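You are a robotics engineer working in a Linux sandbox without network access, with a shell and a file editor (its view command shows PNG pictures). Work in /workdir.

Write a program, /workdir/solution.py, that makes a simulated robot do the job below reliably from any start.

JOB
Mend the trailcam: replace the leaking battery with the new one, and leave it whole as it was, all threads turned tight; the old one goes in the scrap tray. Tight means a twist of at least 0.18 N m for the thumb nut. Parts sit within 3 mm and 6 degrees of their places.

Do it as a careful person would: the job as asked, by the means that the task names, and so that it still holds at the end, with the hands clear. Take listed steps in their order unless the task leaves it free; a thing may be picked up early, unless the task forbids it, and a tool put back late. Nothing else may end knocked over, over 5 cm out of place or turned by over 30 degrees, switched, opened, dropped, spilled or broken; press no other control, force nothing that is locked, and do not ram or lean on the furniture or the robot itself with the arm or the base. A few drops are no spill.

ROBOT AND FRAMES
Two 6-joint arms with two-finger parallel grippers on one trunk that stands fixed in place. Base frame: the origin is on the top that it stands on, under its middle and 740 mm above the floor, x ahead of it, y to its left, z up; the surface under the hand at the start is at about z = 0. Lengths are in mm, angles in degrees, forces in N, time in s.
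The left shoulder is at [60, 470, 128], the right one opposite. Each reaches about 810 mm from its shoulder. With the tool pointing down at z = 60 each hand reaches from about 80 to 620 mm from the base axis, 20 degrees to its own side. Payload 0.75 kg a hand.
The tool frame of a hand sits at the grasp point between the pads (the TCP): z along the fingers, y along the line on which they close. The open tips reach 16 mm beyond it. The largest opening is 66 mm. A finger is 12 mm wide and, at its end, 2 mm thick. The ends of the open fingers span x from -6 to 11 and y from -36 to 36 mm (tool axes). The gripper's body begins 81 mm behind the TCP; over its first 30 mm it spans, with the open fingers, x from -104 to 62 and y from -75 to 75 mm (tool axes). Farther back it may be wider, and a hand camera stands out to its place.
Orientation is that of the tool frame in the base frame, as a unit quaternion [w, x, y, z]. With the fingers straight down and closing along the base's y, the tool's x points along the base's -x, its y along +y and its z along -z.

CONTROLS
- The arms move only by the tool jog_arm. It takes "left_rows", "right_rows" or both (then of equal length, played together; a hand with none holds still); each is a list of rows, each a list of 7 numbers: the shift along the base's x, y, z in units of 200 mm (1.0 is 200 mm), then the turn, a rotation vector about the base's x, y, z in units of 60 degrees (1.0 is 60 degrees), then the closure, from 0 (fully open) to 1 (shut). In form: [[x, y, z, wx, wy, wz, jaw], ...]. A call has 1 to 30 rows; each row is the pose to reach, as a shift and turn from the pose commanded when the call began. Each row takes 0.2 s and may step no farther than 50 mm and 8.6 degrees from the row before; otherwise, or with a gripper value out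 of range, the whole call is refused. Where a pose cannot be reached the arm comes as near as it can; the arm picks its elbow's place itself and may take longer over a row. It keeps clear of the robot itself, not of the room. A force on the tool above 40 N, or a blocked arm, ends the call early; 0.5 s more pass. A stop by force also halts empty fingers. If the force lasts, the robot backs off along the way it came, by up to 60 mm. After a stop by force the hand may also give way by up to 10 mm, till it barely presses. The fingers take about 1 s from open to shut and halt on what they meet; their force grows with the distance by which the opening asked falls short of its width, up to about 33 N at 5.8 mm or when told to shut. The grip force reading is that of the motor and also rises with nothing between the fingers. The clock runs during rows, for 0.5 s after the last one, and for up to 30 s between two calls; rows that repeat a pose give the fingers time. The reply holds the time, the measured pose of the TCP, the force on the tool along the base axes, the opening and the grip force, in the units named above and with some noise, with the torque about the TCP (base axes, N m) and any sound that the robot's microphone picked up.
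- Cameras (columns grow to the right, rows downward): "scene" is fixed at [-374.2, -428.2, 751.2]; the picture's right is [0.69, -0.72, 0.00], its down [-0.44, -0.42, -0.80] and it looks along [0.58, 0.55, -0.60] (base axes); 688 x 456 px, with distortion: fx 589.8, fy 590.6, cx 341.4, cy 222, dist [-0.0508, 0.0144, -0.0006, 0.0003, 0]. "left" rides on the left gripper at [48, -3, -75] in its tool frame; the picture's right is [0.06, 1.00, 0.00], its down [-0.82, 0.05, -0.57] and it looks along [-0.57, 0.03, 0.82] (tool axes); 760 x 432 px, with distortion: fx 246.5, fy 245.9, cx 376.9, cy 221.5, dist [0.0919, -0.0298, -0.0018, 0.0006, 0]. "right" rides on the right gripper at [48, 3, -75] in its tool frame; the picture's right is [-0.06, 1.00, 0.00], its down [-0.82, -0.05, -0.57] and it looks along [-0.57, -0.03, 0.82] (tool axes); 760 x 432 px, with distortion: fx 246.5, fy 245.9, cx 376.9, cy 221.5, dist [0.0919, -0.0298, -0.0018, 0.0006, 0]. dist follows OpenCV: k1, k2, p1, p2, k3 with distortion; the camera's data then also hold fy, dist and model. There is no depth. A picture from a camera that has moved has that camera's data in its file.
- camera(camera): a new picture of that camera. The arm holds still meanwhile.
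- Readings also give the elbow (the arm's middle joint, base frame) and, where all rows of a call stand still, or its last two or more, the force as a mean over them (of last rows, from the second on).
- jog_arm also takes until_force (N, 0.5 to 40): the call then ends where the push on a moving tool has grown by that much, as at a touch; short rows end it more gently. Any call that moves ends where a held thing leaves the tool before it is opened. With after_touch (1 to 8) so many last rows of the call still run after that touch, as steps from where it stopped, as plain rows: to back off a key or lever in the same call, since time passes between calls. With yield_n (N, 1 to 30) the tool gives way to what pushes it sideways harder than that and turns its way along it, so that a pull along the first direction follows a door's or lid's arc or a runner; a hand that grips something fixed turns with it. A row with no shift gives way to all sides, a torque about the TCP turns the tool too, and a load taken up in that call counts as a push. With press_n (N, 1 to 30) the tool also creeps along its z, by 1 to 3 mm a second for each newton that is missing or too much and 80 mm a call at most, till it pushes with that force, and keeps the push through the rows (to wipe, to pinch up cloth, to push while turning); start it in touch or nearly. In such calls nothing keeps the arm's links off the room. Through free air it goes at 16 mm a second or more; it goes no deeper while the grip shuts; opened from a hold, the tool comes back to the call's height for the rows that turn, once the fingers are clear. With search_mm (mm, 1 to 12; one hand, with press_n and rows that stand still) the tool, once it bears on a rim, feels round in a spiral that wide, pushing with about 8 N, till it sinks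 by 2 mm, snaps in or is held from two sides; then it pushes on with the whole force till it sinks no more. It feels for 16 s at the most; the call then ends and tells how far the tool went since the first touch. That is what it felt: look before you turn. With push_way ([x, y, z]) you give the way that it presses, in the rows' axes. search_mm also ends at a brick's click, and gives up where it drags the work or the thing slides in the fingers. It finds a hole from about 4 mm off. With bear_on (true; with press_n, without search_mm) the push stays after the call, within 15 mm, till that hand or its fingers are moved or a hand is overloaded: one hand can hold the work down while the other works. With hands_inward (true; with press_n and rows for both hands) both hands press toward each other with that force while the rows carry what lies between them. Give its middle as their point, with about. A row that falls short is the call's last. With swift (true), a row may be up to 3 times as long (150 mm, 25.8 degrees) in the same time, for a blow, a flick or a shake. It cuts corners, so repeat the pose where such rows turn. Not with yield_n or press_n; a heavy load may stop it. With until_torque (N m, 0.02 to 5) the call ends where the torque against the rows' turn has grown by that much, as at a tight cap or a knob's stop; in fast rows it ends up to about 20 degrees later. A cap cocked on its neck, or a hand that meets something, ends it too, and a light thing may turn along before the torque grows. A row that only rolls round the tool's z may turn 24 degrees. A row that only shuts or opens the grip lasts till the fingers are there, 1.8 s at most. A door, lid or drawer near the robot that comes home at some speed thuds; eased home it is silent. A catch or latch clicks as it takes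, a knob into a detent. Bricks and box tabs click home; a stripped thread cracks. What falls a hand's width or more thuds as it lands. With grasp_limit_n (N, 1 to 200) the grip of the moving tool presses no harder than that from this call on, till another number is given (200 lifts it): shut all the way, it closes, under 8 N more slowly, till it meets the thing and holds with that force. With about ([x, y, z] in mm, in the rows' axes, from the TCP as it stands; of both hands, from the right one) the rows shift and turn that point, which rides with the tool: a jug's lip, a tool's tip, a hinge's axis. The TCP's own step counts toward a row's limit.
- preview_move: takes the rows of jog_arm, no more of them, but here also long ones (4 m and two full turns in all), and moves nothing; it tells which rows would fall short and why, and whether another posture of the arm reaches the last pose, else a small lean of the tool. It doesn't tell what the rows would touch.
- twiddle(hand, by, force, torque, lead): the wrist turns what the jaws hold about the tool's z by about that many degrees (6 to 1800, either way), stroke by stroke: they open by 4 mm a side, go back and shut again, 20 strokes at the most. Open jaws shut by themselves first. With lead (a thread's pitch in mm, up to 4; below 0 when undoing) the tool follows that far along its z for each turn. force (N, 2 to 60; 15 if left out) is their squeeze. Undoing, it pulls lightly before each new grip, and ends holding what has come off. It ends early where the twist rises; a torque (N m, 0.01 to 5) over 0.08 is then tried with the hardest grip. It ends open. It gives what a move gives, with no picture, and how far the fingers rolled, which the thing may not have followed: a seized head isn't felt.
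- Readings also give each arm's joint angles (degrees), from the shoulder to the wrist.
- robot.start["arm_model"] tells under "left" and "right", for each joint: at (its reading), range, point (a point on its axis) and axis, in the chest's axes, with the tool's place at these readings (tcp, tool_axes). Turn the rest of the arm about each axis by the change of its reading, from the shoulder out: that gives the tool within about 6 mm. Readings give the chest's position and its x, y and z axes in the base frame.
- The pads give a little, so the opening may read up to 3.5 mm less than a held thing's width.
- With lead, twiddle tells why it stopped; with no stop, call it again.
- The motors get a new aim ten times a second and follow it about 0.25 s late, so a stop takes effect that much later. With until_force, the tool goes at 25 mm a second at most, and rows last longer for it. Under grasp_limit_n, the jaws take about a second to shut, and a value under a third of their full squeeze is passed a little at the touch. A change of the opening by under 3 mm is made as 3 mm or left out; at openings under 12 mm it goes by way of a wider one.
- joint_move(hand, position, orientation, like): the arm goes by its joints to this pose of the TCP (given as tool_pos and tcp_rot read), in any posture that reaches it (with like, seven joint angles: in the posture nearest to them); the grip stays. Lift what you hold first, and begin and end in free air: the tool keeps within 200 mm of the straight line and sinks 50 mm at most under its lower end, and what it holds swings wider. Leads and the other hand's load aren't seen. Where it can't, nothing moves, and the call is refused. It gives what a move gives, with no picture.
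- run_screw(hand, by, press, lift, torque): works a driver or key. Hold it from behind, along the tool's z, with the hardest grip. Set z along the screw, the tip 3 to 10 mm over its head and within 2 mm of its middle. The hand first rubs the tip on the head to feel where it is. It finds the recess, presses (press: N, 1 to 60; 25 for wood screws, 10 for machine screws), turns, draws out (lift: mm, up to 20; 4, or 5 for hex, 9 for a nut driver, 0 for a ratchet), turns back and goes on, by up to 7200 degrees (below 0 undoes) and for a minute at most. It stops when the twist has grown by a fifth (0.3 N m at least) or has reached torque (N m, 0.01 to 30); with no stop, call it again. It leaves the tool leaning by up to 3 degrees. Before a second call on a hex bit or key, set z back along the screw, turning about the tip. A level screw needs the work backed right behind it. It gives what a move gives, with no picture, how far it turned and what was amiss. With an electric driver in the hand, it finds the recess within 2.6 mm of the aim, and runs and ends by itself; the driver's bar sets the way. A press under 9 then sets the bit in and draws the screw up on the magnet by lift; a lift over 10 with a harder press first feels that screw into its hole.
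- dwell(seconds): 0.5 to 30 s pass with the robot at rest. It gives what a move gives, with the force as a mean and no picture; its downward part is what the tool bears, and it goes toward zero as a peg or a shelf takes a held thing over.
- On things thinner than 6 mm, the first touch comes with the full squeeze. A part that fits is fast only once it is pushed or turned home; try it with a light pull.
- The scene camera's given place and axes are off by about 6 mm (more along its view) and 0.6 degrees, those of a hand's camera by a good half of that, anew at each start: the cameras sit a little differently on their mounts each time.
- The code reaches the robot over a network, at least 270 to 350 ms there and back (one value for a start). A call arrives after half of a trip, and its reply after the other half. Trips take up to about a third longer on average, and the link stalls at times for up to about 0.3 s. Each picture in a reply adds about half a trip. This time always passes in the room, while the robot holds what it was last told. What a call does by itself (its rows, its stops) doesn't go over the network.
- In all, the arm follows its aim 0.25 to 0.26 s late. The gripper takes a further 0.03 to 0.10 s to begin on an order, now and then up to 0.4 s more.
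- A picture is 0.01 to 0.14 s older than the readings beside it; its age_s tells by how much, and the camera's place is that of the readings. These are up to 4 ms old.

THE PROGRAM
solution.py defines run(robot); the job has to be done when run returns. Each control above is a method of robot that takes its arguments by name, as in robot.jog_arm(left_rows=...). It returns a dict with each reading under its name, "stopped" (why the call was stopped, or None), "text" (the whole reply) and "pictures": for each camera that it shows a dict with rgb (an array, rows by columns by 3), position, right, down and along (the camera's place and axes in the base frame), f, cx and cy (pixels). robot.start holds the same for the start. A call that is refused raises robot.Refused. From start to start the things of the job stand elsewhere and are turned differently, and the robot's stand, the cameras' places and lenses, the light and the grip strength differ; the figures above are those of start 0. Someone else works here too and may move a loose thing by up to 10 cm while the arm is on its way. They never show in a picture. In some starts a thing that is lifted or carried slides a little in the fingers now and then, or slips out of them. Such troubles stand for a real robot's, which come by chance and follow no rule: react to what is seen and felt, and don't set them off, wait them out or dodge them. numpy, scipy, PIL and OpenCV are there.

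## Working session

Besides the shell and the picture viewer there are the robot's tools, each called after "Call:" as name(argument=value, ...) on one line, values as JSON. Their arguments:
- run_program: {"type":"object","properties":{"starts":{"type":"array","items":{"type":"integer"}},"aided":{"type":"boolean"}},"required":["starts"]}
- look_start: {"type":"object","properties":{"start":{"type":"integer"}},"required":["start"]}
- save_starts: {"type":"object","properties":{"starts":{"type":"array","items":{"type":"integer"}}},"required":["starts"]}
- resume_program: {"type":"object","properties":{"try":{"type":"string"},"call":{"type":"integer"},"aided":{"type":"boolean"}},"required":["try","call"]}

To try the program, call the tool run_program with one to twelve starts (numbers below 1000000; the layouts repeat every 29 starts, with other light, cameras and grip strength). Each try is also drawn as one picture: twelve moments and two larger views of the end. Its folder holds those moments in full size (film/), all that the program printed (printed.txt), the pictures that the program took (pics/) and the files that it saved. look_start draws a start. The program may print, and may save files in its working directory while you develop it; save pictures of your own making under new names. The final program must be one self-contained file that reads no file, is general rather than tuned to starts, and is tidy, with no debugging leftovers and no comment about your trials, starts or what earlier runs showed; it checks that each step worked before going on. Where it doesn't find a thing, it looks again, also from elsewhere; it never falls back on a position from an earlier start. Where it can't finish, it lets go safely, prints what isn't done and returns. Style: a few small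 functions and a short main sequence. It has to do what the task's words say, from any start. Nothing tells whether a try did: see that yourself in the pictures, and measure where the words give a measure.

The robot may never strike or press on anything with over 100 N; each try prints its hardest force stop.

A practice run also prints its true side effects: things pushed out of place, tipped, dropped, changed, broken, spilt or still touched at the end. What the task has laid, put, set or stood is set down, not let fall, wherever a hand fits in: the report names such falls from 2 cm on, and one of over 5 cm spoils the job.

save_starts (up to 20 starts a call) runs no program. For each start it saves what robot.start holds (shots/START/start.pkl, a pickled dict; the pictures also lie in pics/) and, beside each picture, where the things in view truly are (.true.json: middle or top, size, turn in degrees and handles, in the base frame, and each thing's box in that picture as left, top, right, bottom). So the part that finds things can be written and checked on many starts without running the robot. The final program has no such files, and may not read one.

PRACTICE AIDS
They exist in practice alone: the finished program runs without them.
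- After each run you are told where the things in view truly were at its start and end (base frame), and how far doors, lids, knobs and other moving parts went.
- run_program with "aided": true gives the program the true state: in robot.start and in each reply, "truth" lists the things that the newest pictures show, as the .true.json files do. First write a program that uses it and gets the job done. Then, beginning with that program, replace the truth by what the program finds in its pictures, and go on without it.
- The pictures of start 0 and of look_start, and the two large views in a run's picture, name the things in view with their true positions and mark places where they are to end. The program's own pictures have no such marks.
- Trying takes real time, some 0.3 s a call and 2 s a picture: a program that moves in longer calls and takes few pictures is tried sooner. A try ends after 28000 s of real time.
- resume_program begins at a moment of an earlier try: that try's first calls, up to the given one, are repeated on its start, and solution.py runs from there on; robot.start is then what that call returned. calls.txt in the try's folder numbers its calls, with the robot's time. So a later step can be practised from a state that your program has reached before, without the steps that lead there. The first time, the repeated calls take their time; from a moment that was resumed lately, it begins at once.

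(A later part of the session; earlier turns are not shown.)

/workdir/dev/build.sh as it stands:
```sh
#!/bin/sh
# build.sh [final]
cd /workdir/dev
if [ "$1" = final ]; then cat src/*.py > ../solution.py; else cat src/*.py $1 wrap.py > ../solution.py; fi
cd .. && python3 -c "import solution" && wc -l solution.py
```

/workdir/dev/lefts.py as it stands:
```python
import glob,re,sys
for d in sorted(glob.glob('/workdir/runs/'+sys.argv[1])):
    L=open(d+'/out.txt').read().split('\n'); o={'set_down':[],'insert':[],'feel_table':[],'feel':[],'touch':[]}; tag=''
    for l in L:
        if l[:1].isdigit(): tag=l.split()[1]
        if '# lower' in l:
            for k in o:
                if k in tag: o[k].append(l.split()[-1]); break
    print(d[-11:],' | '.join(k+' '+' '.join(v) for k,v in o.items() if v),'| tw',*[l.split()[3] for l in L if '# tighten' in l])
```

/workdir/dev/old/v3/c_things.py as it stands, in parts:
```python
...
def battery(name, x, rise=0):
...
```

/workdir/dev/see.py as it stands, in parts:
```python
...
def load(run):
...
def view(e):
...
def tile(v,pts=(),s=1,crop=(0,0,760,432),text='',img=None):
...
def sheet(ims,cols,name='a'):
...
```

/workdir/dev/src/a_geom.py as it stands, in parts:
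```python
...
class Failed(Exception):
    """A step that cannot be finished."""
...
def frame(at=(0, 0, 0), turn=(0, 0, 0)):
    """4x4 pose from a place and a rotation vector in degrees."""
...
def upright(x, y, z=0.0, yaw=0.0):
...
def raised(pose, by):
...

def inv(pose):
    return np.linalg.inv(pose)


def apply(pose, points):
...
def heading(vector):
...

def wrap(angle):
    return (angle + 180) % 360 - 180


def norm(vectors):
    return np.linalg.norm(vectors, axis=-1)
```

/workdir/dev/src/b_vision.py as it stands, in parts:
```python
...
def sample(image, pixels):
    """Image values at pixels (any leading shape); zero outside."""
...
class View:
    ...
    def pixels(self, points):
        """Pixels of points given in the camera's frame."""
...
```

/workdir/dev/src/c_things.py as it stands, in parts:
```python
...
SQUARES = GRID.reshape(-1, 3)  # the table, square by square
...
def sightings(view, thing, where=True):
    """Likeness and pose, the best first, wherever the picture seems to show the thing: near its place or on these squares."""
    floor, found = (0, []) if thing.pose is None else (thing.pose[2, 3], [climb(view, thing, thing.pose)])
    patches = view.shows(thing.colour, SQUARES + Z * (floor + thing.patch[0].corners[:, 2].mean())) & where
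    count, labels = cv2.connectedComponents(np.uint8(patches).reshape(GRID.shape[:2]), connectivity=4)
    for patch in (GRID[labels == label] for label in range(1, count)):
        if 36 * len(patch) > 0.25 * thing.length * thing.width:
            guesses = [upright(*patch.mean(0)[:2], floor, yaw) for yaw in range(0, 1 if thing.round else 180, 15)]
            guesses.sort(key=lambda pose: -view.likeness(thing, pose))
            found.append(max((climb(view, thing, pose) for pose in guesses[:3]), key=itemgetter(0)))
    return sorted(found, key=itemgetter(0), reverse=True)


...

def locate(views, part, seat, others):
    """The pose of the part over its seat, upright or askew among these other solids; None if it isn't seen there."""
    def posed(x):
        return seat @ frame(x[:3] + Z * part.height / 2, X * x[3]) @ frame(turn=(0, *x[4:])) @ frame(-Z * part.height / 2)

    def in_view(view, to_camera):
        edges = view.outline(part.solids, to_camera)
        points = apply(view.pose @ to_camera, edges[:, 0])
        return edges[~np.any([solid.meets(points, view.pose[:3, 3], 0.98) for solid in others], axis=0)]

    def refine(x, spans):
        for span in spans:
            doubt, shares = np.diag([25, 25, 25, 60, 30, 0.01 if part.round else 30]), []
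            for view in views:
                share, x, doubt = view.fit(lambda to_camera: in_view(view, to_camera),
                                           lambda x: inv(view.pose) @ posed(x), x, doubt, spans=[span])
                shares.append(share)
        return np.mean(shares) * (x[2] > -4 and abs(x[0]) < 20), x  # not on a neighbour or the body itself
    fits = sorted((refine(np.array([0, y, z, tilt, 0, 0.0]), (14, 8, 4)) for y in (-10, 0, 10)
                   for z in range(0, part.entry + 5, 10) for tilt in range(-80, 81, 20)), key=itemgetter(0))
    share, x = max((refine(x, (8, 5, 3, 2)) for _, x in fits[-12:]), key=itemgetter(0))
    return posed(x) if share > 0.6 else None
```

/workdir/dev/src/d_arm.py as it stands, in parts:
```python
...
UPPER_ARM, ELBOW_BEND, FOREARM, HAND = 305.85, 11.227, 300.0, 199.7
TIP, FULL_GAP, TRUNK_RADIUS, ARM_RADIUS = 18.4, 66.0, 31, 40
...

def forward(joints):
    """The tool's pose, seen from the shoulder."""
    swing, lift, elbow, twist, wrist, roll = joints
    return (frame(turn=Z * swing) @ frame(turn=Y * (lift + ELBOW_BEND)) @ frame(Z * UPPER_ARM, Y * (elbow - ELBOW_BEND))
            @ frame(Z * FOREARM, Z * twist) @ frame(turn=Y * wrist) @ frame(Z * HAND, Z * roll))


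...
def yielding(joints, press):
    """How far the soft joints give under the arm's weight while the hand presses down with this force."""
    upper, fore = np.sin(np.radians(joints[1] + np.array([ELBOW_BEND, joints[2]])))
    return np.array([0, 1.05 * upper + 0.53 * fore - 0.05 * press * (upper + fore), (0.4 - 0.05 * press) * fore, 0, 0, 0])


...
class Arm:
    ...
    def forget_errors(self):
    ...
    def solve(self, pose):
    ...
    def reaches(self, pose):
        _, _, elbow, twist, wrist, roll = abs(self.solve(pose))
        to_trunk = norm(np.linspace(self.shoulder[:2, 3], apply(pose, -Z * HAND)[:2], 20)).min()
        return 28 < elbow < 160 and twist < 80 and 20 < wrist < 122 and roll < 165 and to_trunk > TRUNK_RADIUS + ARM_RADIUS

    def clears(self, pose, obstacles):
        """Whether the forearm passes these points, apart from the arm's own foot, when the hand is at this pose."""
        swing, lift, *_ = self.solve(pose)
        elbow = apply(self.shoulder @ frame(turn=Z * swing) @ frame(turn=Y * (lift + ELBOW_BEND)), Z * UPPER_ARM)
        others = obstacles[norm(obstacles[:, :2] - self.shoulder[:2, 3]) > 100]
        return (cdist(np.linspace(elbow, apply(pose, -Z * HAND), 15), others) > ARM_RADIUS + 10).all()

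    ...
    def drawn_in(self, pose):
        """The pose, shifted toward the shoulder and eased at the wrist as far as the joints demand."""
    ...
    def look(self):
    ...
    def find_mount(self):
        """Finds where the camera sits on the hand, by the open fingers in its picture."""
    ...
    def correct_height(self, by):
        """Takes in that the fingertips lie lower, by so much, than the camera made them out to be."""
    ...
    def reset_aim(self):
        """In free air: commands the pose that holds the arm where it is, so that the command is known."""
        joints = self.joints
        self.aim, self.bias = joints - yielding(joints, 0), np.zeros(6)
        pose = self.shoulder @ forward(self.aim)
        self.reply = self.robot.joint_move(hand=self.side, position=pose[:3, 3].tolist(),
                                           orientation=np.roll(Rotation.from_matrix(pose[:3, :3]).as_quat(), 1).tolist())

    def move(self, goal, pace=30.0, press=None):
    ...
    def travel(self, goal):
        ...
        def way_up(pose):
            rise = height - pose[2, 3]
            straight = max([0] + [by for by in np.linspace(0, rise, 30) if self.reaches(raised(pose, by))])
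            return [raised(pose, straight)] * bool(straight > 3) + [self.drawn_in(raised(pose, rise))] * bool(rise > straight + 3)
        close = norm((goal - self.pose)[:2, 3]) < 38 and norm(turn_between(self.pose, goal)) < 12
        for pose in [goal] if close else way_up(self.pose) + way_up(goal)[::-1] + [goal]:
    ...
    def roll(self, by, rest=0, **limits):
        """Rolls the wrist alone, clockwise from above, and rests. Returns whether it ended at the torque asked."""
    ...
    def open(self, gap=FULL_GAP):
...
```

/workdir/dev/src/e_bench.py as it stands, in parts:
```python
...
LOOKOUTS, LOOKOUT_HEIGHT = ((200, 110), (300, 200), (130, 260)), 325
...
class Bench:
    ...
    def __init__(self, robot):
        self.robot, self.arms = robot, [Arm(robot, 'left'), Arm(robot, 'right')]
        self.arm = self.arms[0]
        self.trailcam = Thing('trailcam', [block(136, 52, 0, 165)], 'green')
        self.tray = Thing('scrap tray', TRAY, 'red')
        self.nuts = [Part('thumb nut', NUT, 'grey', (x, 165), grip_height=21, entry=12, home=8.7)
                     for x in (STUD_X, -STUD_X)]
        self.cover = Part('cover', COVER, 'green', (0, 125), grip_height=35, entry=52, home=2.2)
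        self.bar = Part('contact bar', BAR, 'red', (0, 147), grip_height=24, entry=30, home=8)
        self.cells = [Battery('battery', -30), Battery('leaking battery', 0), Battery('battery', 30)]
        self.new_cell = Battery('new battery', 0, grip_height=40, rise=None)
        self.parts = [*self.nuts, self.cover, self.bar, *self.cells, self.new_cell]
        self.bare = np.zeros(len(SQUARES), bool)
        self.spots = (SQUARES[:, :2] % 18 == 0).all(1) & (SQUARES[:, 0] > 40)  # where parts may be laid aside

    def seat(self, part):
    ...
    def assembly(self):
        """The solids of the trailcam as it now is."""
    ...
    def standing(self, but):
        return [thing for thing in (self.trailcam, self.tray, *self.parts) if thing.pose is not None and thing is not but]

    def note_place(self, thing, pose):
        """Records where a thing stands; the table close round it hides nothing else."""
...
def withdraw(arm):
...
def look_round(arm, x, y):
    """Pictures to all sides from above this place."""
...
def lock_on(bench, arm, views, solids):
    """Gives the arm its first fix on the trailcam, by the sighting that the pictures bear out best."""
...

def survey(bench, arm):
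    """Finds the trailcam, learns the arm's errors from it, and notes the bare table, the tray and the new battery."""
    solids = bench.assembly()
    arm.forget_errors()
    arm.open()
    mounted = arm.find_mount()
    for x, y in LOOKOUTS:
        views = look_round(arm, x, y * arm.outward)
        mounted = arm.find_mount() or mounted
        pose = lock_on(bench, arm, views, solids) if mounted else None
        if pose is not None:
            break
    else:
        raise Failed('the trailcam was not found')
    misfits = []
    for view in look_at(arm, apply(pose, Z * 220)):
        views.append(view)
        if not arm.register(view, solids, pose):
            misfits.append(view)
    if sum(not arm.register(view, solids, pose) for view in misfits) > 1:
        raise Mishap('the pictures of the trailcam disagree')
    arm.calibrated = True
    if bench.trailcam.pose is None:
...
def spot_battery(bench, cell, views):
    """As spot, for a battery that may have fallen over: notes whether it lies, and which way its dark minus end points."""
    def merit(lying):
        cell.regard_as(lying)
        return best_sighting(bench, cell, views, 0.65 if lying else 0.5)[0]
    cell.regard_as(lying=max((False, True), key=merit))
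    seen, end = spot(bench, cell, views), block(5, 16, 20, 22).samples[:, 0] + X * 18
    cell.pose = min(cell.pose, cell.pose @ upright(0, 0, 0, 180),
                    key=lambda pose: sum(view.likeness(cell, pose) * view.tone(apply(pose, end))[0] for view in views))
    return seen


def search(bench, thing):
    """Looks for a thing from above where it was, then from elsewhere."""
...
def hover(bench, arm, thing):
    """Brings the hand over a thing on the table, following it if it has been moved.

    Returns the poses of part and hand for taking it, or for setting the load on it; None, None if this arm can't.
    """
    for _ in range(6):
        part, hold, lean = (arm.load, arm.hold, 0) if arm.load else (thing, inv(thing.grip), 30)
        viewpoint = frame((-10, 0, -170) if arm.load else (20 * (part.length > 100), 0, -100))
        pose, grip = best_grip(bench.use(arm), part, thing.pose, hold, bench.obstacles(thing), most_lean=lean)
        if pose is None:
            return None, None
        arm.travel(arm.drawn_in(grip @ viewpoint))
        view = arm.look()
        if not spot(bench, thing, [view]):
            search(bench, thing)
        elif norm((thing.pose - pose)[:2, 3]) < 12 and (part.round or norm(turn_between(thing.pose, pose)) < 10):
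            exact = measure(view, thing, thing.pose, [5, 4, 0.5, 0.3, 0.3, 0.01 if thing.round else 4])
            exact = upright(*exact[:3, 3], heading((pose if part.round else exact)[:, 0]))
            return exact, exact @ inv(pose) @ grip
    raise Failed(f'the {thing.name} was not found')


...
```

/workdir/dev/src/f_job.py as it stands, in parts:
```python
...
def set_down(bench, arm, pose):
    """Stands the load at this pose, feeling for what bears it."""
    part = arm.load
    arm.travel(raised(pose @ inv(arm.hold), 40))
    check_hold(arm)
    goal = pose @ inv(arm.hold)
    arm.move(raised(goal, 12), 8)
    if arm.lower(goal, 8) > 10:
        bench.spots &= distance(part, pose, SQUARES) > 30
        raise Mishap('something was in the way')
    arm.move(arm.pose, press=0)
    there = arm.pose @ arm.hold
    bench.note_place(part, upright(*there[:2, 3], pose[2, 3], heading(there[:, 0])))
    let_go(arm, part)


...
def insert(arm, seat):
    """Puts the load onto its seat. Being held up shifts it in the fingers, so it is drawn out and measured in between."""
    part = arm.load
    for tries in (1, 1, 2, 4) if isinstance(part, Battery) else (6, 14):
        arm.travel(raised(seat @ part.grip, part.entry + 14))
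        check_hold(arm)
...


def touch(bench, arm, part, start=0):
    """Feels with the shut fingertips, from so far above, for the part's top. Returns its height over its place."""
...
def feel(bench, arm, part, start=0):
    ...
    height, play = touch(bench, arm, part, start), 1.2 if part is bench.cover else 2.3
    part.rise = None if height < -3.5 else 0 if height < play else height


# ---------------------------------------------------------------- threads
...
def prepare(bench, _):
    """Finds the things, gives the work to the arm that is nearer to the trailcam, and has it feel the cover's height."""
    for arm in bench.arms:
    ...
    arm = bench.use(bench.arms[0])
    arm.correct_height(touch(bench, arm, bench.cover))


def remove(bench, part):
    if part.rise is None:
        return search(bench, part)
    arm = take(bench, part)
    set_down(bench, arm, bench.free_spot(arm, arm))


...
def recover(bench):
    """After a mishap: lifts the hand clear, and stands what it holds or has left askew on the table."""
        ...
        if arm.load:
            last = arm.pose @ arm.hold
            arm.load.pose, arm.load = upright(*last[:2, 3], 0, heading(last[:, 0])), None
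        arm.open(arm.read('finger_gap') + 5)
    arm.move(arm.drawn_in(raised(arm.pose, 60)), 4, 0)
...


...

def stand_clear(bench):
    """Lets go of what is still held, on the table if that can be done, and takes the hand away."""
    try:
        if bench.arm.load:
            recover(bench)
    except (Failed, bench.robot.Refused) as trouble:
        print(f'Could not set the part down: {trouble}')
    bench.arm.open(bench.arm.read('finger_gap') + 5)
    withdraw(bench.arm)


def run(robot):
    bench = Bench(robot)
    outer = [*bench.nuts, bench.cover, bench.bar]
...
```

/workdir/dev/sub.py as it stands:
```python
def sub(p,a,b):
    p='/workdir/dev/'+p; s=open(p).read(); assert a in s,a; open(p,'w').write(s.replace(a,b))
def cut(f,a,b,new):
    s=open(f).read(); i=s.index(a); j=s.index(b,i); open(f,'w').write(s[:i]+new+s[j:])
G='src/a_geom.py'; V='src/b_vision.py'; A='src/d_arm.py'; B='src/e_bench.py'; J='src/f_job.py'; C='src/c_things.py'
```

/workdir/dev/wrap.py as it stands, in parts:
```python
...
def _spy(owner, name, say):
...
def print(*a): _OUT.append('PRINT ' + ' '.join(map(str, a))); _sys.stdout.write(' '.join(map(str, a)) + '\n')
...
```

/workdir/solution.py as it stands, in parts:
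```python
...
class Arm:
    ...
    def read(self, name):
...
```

```bash
cd /workdir/dev; python3 lefts.py '039_*' | cut -c1-280
```

```text
39_start137 set_down -0.9 2.7 -0.2 1.1 0.2 | insert 7.3 1.1 4.5 0.2 4.4 5.0 | feel_table 1.3 5.5 1.8 | feel -0.1 -0.0 -0.1 0.5 0.9 | touch 0.5 | tw 0.32 0.30
39_start146 set_down -0.2 -0.4 4.2 1.0 1.7 | insert 8.2 1.1 4.2 0.8 4.5 5.3 | feel_table 1.5 1.8 2.1 | feel 0.0 0.1 -0.1 0.8 0.9 | touch 0.4 | tw 0.31 0.30
39_start147 set_down -1.7 -3.2 -1.2 -0.8 0.9 | insert 6.2 1.3 0.3 5.0 4.9 | feel_table -0.8 -0.7 0.0 | feel 0.1 0.0 -0.1 0.8 0.5 | touch 0.0 | tw 0.30 0.29
39_start148 set_down -0.6 -0.3 0.2 3.8 0.4 | insert 6.5 19.2 19.0 0.6 4.3 0.3 10.3 4.7 5.1 | feel_table 2.0 2.0 1.2 | feel -0.0 -0.1 0.0 0.6 0.9 | touch -0.1 | tw 0.29 0.31
39_start149 set_down -0.8 -0.3 1.7 1.5 0.7 | insert 6.4 1.4 0.8 11.3 5.2 11.2 5.2 | feel_table 1.5 1.9 1.2 | feel 0.4 0.3 0.3 1.2 1.1 | touch 0.1 | tw 0.32 0.34
39_start150 set_down 0.0 0.6 3.4 0.6 | insert 7.0 0.5 0.2 4.5 4.9 | feel_table 4.2 3.5 2.7 | feel -0.1 -0.0 0.1 0.8 1.2 | touch -0.7 | tw 0.33 0.38
39_start151 set_down -0.8 -1.0 1.9 1.4 1.1 -0.3 | insert 6.6 0.4 0.2 4.1 4.9 | feel_table 1.4 1.1 1.3 | feel -0.1 -0.2 0.2 0.8 0.7 | touch -0.4 | tw 0.33 0.30
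39_start153 set_down -0.7 -0.2 1.5 3.8 1.0 -0.0 | insert 7.7 18.8 18.7 -0.1 0.6 4.4 4.9 | feel_table 4.9 2.1 2.1 | feel 0.3 0.4 0.3 1.1 1.1 | touch -0.2 | tw 0.30 0.34
39_start154 set_down -0.8 -0.2 2.9 0.6 1.2 -0.6 | insert 7.1 19.2 0.9 21.7 0.6 5.0 5.3 | feel_table 1.2 1.8 1.1 | feel 0.0 -0.0 0.1 0.9 0.9 | touch 0.2 | tw 0.29 0.32
39_start155 set_down -2.3 -3.1 1.8 -0.4 1.0 | insert 6.3 19.6 1.6 0.2 4.2 4.6 | feel_table 0.5 -0.1 0.5 | feel 0.1 -0.0 -0.1 0.9 0.6 | touch 0.6 | tw 0.33 0.30
39_start156 set_down -0.0 -1.1 1.9 3.3 1.1 | insert 6.9 1.3 0.3 9.5 10.4 4.5 10.6 4.7 | feel_table 3.9 1.7 2.2 | feel -0.0 -0.1 -0.0 0.8 1.0 | touch 0.7 | tw 0.30 0.33
39_start158 set_down -1.2 -1.0 1.4 1.3 0.2 -2.7 | insert 5.6 0.8 0.5 5.6 5.1 | feel_table 1.8 1.4 1.5 | feel -0.1 -0.1 -0.1 0.8 0.8 | touch -0.3 | tw 0.34 0.29
```

```bash
cd /workdir/dev; grep "PRINT" -m1 -B6 -A36 ../runs/039_start150/out.txt | grep -v "# \(fit\|settle\)" | grep -v "look_round/travel\|# move" | cut -c1-190; grep "hover left cover" ../runs/039_start150/out.txt; python3 - <<'EOF'
from see import *
E=load('039_start150'); ns=[n for n in E if 'survey/look_at' in E[n]['tag']][1:5:3]+[n for n in E if 'search' in E[n]['tag']][1:3]+[n for n in E if 'fit/take/pick_up/hover' in E[n]['tag']][2:3]+[n for n in E if 'insert/check' in E[n]['tag']][3:4]
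print(ns); sheet([tile(view(E[n]),text=str(n)) for n in ns],2)
EOF
```

```text
209 take/take_off/grasp/close_on/shut t=441.6 l p=[288.5, 119.3, 159.5] j7=-34.2 F=[0.6, -0.1, -0.1] Tz=-0.01 gap=50.9/32.5 
210 remove/take/take_off/lift/move t=446.2 l p=[288.6, 119.3, 217.7] j7=-34.1 F=[5.3, -9.5, 3.8] Tz=-0.03 gap=50.9/33.1 
211 remove/set_down/travel/move t=449.4 l p=[288.3, 119.8, 229.9] j7=-34.1 F=[-1.8, 2.9, -4.5] Tz=-0.01 gap=50.9/33.0 
212 remove/set_down/travel/move t=452.0 l p=[306.9, 245.1, 227.2] j7=-20.1 F=[-0.1, 0.6, 1.6] Tz=-0.02 gap=0.0/19.3 {'stopped': 'stopped in row 7 (left hand): the held thing left the tool; t
PRINT remove cover: stopped in row 7 (left hand): the held thing left the tool; the commanded pose is now the measured one
213 recover/open t=453.1 l p=[306.9, 245.0, 227.1] j7=-20.0 F=[0.1, 1.0, 0.8] Tz=-0.01 gap=6.1/0.0 
214 recover/move t=457.5 l p=[308.2, 245.3, 291.2] j7=-20.0 F=[5.3, -3.6, 4.2] Tz=-0.03 gap=6.1/0.1 
215 recover/reset_aim t=458.5 l p=[308.5, 245.3, 291.2] j7=-20.0 F=[0.9, -0.3, -1.1] Tz=-0.01 gap=6.1/0.0 
216 remove/search/look_round/open t=460.3 l p=[308.1, 245.1, 291.3] j7=-20.0 F=[1.4, -1.0, -1.2] Tz=0.0 gap=65.9/0.0 
219 remove/search/look_round/look PICTURE left
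221 remove/search/look_round/look PICTURE left
223 remove/search/look_round/look PICTURE left
225 remove/search/look_round/look PICTURE left
227 remove/search/look_round/look PICTURE left
      # sightings cover 0.83 [263. 368.] 111; 0.38 [284. 311.] 109
      # sightings cover 0.85 [265. 365.] 110; 0.35 [290. 315.] 118
      # sightings cover 0.38 [291. 295.] 111; 0.34 [285. 311.] 83
      # sightings cover 0.51 [284. 310.] 110; 0.44 [268. 331.] 134
      # sightings cover 0.84 [262. 367.] 112; 0.49 [297.  66.] 77; 0.38 [284. 311.] 111
      # best_sighting cover green 0.71 [265.  365.3   0. ] yaw 110.0 z [0. 0. 1.]
      # spot cover True [265.  365.3   0. ] yaw 110.0 z [0. 0. 1.]
228 remove/take/take_off/travel/move t=491.0 l p=[288.4, 121.4, 214.4] j7=-34.2 F=[-3.9, 5.6, -4.1] Tz=-0.01 gap=65.9/0.0 
229 remove/take/take_off/travel/move t=492.6 l p=[287.6, 121.0, 187.9] j7=-34.2 F=[-5.1, 8.3, -3.6] Tz=0.04 gap=65.9/0.0 
230 remove/take/take_off/grasp/open t=494.0 l p=[287.7, 120.9, 188.0] j7=-34.2 F=[-2.6, 5.6, 0.3] Tz=-0.01 gap=34.0/0.0 
231 take/take_off/grasp/settle/move t=495.6 l p=[288.3, 119.4, 185.0] j7=-34.2 F=[1.6, -1.9, 1.2] Tz=-0.02 gap=34.0/0.1 
      # hover left cover [265.6 365.8   0.5] yaw 110.2 z [0. 0. 1.] grip [265.6 365.8  35.5] yaw 110.2 z [ 0.  0. -1.]
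[23, 29, 221, 223, 382, 458]
```

View /workdir/pics/a.png

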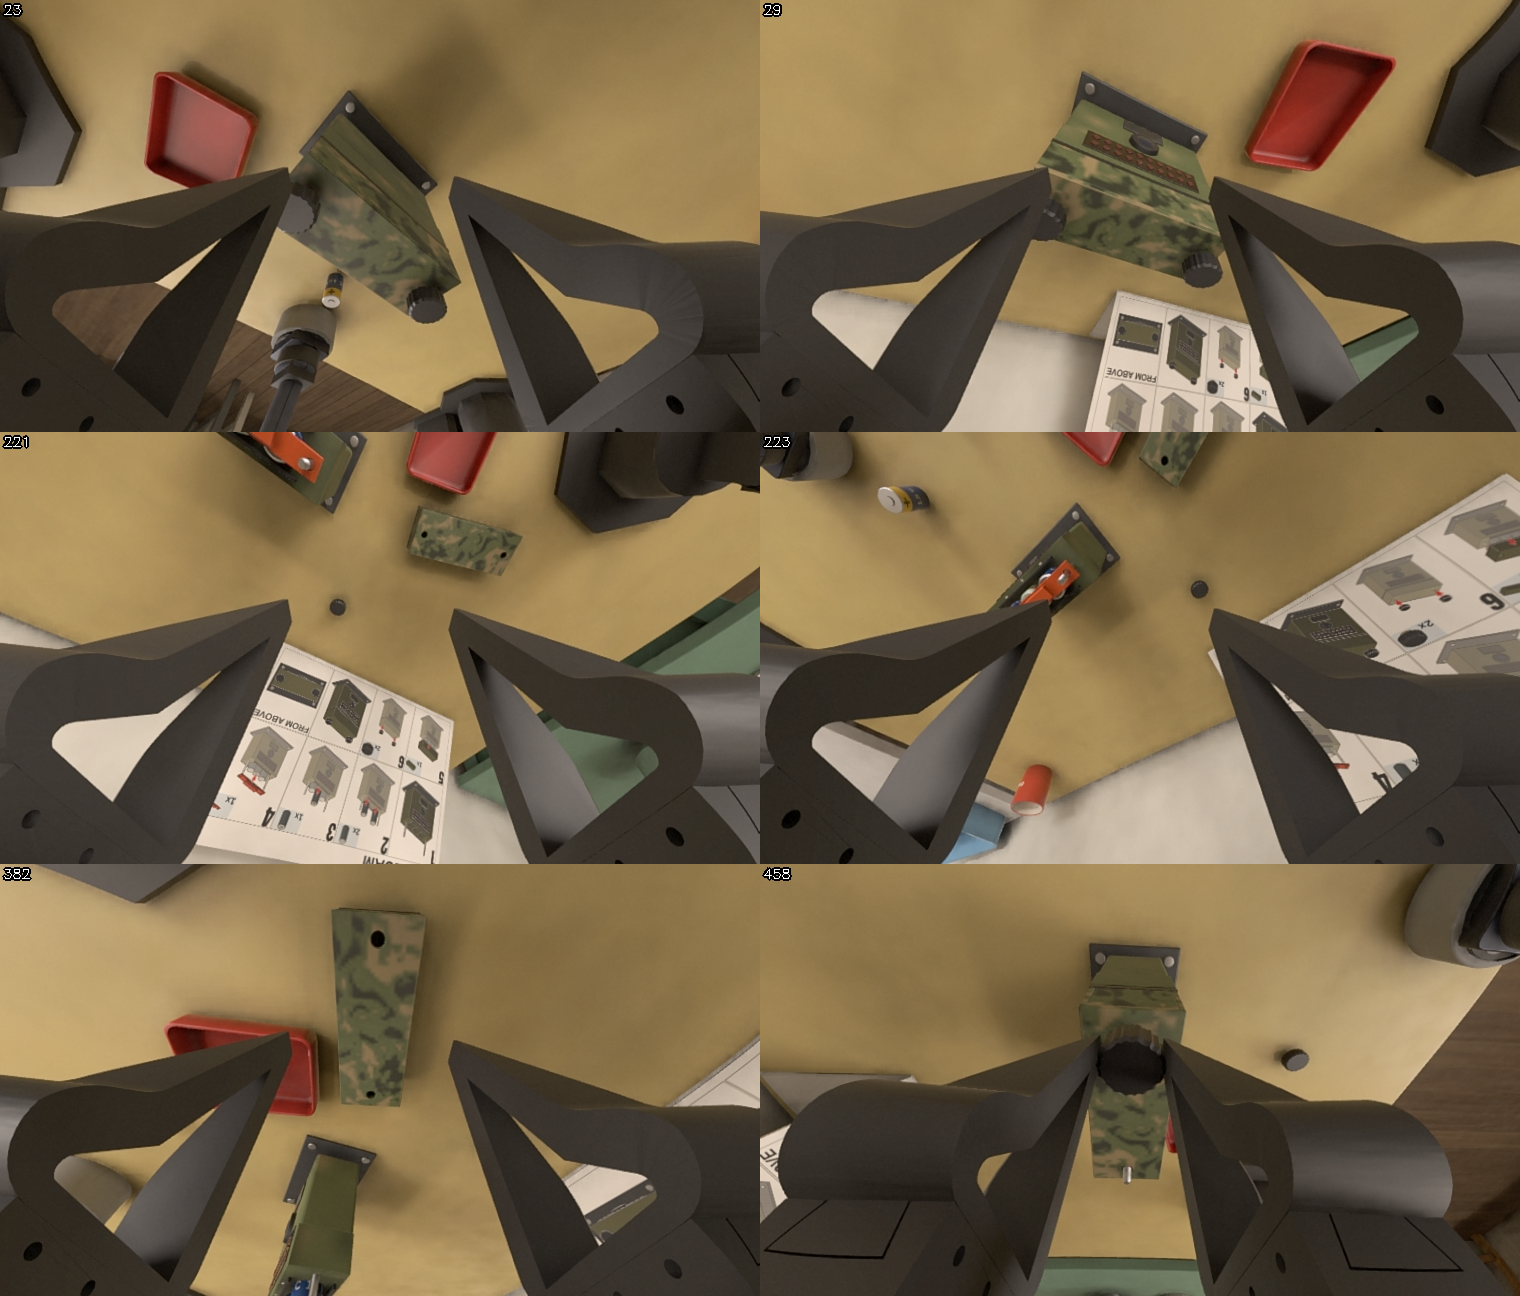

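```bash
cd /workdir/dev; cat > e_tmp.py <<'EOF'
from sub import *
sub(C,"def locate(",'''def camouflage(view, pose):
    """The light and dark spots on the top of the cover at this pose, from end to end; zero where they are hidden."""
    top = apply(inv(view.pose) @ pose, [(x, y, 40) for x in range(-38, 39, 2) for y in range(-22, 23, 2)])
    red, seen = sample(view.rgb, view.pixels(top))[:, 0], sample(view.clear, view.pixels(top))
    return (red - red @ seen / max(seen.sum(), 1)) * seen


def locate(''')
sub(B,"""        self.bare = np.zeros(len(SQUARES), bool)
""","""        self.camouflage = None  # tells the ends of the cover apart
        self.bare = np.zeros(len(SQUARES), bool)
""")
sub(B,"""            return exact, exact @ inv(pose) @ grip
""","""            if thing is not bench.cover or camouflage(view, exact) @ (bench.camouflage - bench.camouflage[::-1]) >= 0:
                return exact, exact @ inv(pose) @ grip
            thing.pose = exact @ upright(0, 0, 0, 180)
""")
sub(J,"""    arm.correct_height(touch(bench, arm, bench.cover))
""","""    arm.correct_height(touch(bench, arm, bench.cover))
    arm.open()
    bench.camouflage = camouflage(arm.look(), bench.seat(bench.cover))
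""")
sub(J,'''"""Finds the things, gives the work to the arm that is nearer to the trailcam, and has it feel the cover's height."""''','''"""Finds the things, gives the work to the arm that is nearer to the trailcam, and has it feel and view the cover."""''')
EOF
python3 e_tmp.py; cat >> wrap.py <<'EOF'
_CAMO = []
def _camo(r, v, p):
    _CAMO.append(r); a = _CAMO[0]
    return f'n {(r != 0).sum()} as is {a @ r / norm(a) / norm(r * (a != 0)):.2f} reversed {a[::-1] @ r / norm(a) / norm(r * (a[::-1] != 0)):.2f}'
_spy(globals(), 'camouflage', _camo)
EOF
cat > x_flip.py <<'EOF'

_remove = remove
def remove(bench, part):
    _remove(bench, part)
    if part is bench.cover: part.pose = part.pose @ upright(0, 0, 0, 180)
EOF
./build.sh x_flip.py
```

```text
1474 solution.py
```

Call:
run_program(starts=[150,145], aided=true)

```text
start 150: the program ran to its end; ended at 1390 s after 682 calls; force stops 0; side effects: none; picture: runs/040_start150/film.png
truly, at the start (base frame, mm): new battery middle [117.0, 34.0, 25.0], turned -137.0 degrees; top cover middle [290.0, 120.0, 145.0], turned -90.0 degrees; thumb nut middle [290.0, 176.0, 174.0], turned -90.0 degrees; thumb nut middle [290.0, 64.0, 174.0], turned -90.0 degrees; cam scrap top [185.0, 271.0, 4.0], turned 14.0 degrees; scrap tray middle [185.0, 271.0, 13.0], turned 14.0 degrees
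truly, at the end (base frame, mm): top cover middle [290.0, 121.0, 145.0], turned -90.0 degrees; thumb nut middle [290.0, 176.0, 174.0], turned 124.0 degrees; thumb nut middle [290.0, 64.0, 174.0], turned 115.0 degrees; leaking battery middle [186.0, 271.0, 29.0], turned -56.0 degrees; cam scrap top [185.0, 271.0, 4.0], turned 14.0 degrees; scrap tray middle [185.0, 271.0, 13.0], turned 14.0 degrees
The trailcam is mended.

start 145: the program ran to its end; ended at 1688 s after 792 calls; force stops 0; side effects: none; picture: runs/040_start145/film.png
truly, at the start (base frame, mm): new battery middle [149.0, -170.0, 25.0], turned -37.0 degrees; top cover middle [140.0, -30.0, 145.0], turned -90.0 degrees; thumb nut middle [140.0, 26.0, 174.0], turned -90.0 degrees; thumb nut middle [140.0, -86.0, 174.0], turned -90.0 degrees; leaflet middle [450.0, 368.0, 133.0], turned -103.0 degrees
truly, at the end (base frame, mm): battery middle [140.0, 0.0, 122.0], turned -90.0 degrees; battery middle [140.0, -60.0, 122.0], turned -90.0 degrees; top cover middle [140.0, -29.0, 145.0], turned -90.0 degrees; thumb nut middle [140.0, 26.0, 174.0], turned 116.0 degrees; thumb nut middle [140.0, -86.0, 174.0], turned 114.0 degrees; leaking battery middle [108.0, 154.0, 29.0], turned 157.0 degrees; cam scrap top [108.0, 153.0, 4.0], turned -53.0 degrees; leaflet middle [450.0, 368.0, 133.0], turned -103.0 degrees; mug middle [498.0, -543.0, 48.0], turned -60.0 degrees; scrap tray middle [108.0, 153.0, 13.0], turned -53.0 degrees
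fit new battery: stopped in row 11 (right hand): the held thing left the tool; the commanded pose is now the measured one
The trailcam is mended.
```

```bash
cd /workdir/dev; python3 lefts.py '040_*' | cut -c1-280; grep "# camouflage\|hover.*cover" ../runs/040_*/out.txt | cut -c1-200
```

```text
40_start145 set_down -0.3 -1.0 1.5 3.2 0.4 0.5 -1.4 | insert 6.5 0.6 -0.1 5.3 5.3 | feel_table 4.2 1.4 2.3 | feel 0.2 0.3 -0.1 0.9 0.9 | touch -0.6 | tw 0.32 0.31
40_start150 set_down -0.2 -0.7 1.7 3.6 0.8 | insert 7.4 19.2 19.1 1.2 0.1 4.4 11.2 4.6 | feel_table 3.9 1.7 2.3 | feel -0.1 -0.0 -0.1 0.6 0.9 | touch -0.2 | tw 0.33 0.31
../runs/040_start145/out.txt:      # camouflage n 897 as is 1.00 reversed -0.15
../runs/040_start145/out.txt:      # camouflage n 897 as is -0.09 reversed 0.84
../runs/040_start145/out.txt:      # camouflage n 897 as is 0.90 reversed -0.14
../runs/040_start145/out.txt:      # hover right cover [ 306.7 -233.2    1.1] yaw 179.8 z [0. 0. 1.] grip [ 306.7 -233.2   36.1] yaw 179.8 z [ 0.  0. -1.]
../runs/040_start150/out.txt:      # camouflage n 897 as is 1.00 reversed -0.25
../runs/040_start150/out.txt:      # camouflage n 897 as is -0.20 reversed 0.97
../runs/040_start150/out.txt:      # camouflage n 897 as is 0.96 reversed -0.19
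../runs/040_start150/out.txt:      # hover left cover [324.7 379.    0.8] yaw 149.9 z [0. 0. 1.] grip [324.7 379.   35.8] yaw 149.9 z [ 0.  0. -1.]
```

```bash
cd /workdir/dev; ./build.sh final; python3 -m pyflakes ../solution.py 2>&1 | head; awk 'length>120{print FILENAME":"FNR": "length}' src/*.py; python3 - <<'EOF'
import ast,re,collections
s=open('/workdir/solution.py').read(); t=ast.parse(s)
names=collections.Counter(re.findall(r'[A-Za-z_]\w*',s))
for n in ast.walk(t):
    if isinstance(n,(ast.FunctionDef,ast.ClassDef)):
        if names[n.name]<2: print('unused',n.name)
        if isinstance(n,ast.FunctionDef) and n.end_lineno-n.lineno>21: print('long',n.name,n.end_lineno-n.lineno)
    if isinstance(n,ast.Name) and isinstance(n.ctx,ast.Store) and names[n.id]<2: print('unused var',n.id)
    if isinstance(n,ast.Attribute) and isinstance(n.ctx,ast.Store) and names[n.attr]<2: print('unused attr',n.attr)
EOF
```

```text
1379 solution.py
python3.13: No module named pyflakes
src/c_things.py:72: 126
src/c_things.py:104: 122
src/d_arm.py:34: 122
src/d_arm.py:95: 123
src/d_arm.py:190: 121
src/d_arm.py:223: 130
src/e_bench.py:76: 122
src/e_bench.py:252: 123
src/f_job.py:165: 122
src/f_job.py:274: 121
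unused wrap
long survey 29
long move 22
```

```bash
cd /workdir/dev; cat > e_tmp.py <<'EOF'
from sub import *
sub(G,'''def wrap(angle):
    return (angle + 180) % 360 - 180


''','')
sub(C,'''"""Likeness and pose, the best first, wherever the picture seems to show the thing: near its place or on these squares."""''',
'''"""Likeness and pose, the best first, of what looks like the thing near its place or on these squares."""''')
sub(C,'''        return seat @ frame(x[:3] + Z * part.height / 2, X * x[3]) @ frame(turn=(0, *x[4:])) @ frame(-Z * part.height / 2)
''','''        middle = Z * part.height / 2
        return seat @ frame(x[:3] + middle, X * x[3]) @ frame(turn=(0, *x[4:])) @ frame(-middle)
''')
sub(A,'''    return (frame(turn=Z * swing) @ frame(turn=Y * (lift + ELBOW_BEND)) @ frame(Z * UPPER_ARM, Y * (elbow - ELBOW_BEND))
            @ frame(Z * FOREARM, Z * twist) @ frame(turn=Y * wrist) @ frame(Z * HAND, Z * roll))
''','''    return (upper_arm(swing, lift) @ frame(turn=Y * (elbow - ELBOW_BEND))
            @ frame(Z * FOREARM, Z * twist) @ frame(turn=Y * wrist) @ frame(Z * HAND, Z * roll))
''')
sub(A,"def forward(joints):",'''def upper_arm(swing, lift):
    """The pose of the upper arm's end, seen from the shoulder."""
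    return frame(turn=Z * swing) @ frame(turn=Y * (lift + ELBOW_BEND)) @ frame(Z * UPPER_ARM)


def forward(joints):''')
sub(A,'''        swing, lift, *_ = self.solve(pose)
        elbow = apply(self.shoulder @ frame(turn=Z * swing) @ frame(turn=Y * (lift + ELBOW_BEND)), Z * UPPER_ARM)
''','''        elbow = (self.shoulder @ upper_arm(*self.solve(pose)[:2]))[:3, 3]
''')
sub(A,'''    return np.array([0, 1.05 * upper + 0.53 * fore - 0.05 * press * (upper + fore), (0.4 - 0.05 * press) * fore, 0, 0, 0])
''','''    relief = 0.05 * press
    return np.array([0, (1.05 - relief) * upper + (0.53 - relief) * fore, (0.4 - relief) * fore, 0, 0, 0])
''')
sub(A,'''        to_trunk = norm(np.linspace(self.shoulder[:2, 3], apply(pose, -Z * HAND)[:2], 20)).min()
''','''        to_trunk = norm(np.linspace(self.shoulder[:2, 3], apply(pose, -Z * HAND)[:2], 20)).min() - TRUNK_RADIUS
''')
sub(A,"to_trunk > TRUNK_RADIUS + ARM_RADIUS","to_trunk > ARM_RADIUS")
sub(A,'''        self.reply = self.robot.joint_move(hand=self.side, position=pose[:3, 3].tolist(),
                                           orientation=np.roll(Rotation.from_matrix(pose[:3, :3]).as_quat(), 1).tolist())
''','''        orientation = np.roll(Rotation.from_matrix(pose[:3, :3]).as_quat(), 1).tolist()
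        self.reply = self.robot.joint_move(hand=self.side, position=pose[:3, 3].tolist(), orientation=orientation)
''')
sub(A,'''            return [raised(pose, straight)] * bool(straight > 3) + [self.drawn_in(raised(pose, rise))] * bool(rise > straight + 3)
''','''            legs = (straight, raised(pose, straight)), (rise - straight, self.drawn_in(raised(pose, rise)))
            return [end for length, end in legs if length > 3]
''')
sub(B,'''        return [thing for thing in (self.trailcam, self.tray, *self.parts) if thing.pose is not None and thing is not but]
''','''        things = self.trailcam, self.tray, *self.parts
        return [thing for thing in things if thing.pose is not None and thing is not but]
''')
sub(B,"notes whether it lies, and which way its dark minus end points.","notes whether it lies, and where its dark minus end is.")
cut(B,"def survey(bench, arm):","    misfits = []",'''def find_trailcam(bench, arm, solids):
    """Looks round from one place after another till the trailcam is seen. Returns its pose and the pictures."""
    arm.forget_errors()
    arm.open()
    mounted = arm.find_mount()
    for x, y in LOOKOUTS:
        views = look_round(arm, x, y * arm.outward)
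        mounted = arm.find_mount() or mounted
        pose = lock_on(bench, arm, views, solids) if mounted else None
        if pose is not None:
            return pose, views
    raise Failed('the trailcam was not found')


def survey(bench, arm):
    """Learns the arm's errors from the trailcam, and notes the bare table, the tray and the new battery."""
    solids = bench.assembly()
    pose, views = find_trailcam(bench, arm, solids)
''')
sub(J,"Puts the load onto its seat. Being held up shifts it in the fingers, so it is drawn out and measured in between.",
 "Puts the load onto its seat. Hold-ups shift it in the fingers, so it is drawn out and measured in between.")
sub(J,"Finds the things, gives the work to the arm that is nearer to the trailcam, and has it feel and view the cover.",
 "Finds the things, gives the work to the arm nearer to the trailcam, and has it feel and view the cover.")
sub(J,'''    part.rise = None if height < -3.5 else 0 if height < play else height
''','''    part.rise = None if height < -3.5 else 0 if height < play else height
    part.pose = beneath(bench.seat(part)) if part.rise is None else None
''')
sub(J,'''        if part.rise is None:
            return search(bench, part)
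        part.pose = None
        return
''','''        if part.rise is None:
            search(bench, part)
        return
''')
sub(J,'''            last = arm.pose @ arm.hold
            arm.load.pose, arm.load = upright(*last[:2, 3], 0, heading(last[:, 0])), None
''','''            arm.load.pose, arm.load = beneath(arm.pose @ arm.hold), None
''')
sub(J,'''    there = arm.pose @ arm.hold
    bench.note_place(part, upright(*there[:2, 3], pose[2, 3], heading(there[:, 0])))
''','''    bench.note_place(part, raised(beneath(arm.pose @ arm.hold), pose[2, 3]))
''')
sub(G,"def inv(pose):",'''def beneath(pose):
    """The upright pose on the table under this one."""
    return upright(*pose[:2, 3], 0, heading(pose[:, 0]))


def inv(pose):''')
cut(J,"def stand_clear(bench):","def run(robot):",'''def stand_clear(bench):
    """Lets go of what is still held, on the table if that can be done, and takes the hand away."""
    for last_try in (False, False, True):
        try:
            if bench.arm.load and not last_try:
                recover(bench)
            bench.arm.open(bench.arm.read('finger_gap') + 5)
            return withdraw(bench.arm)
        except (Failed, bench.robot.Refused) as trouble:
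            print(f'Could not stand clear: {trouble}')


''')
EOF
python3 e_tmp.py; awk 'length>120{print FILENAME":"FNR": "length}' src/*.py; ./build.sh
```

```text
1481 solution.py
```

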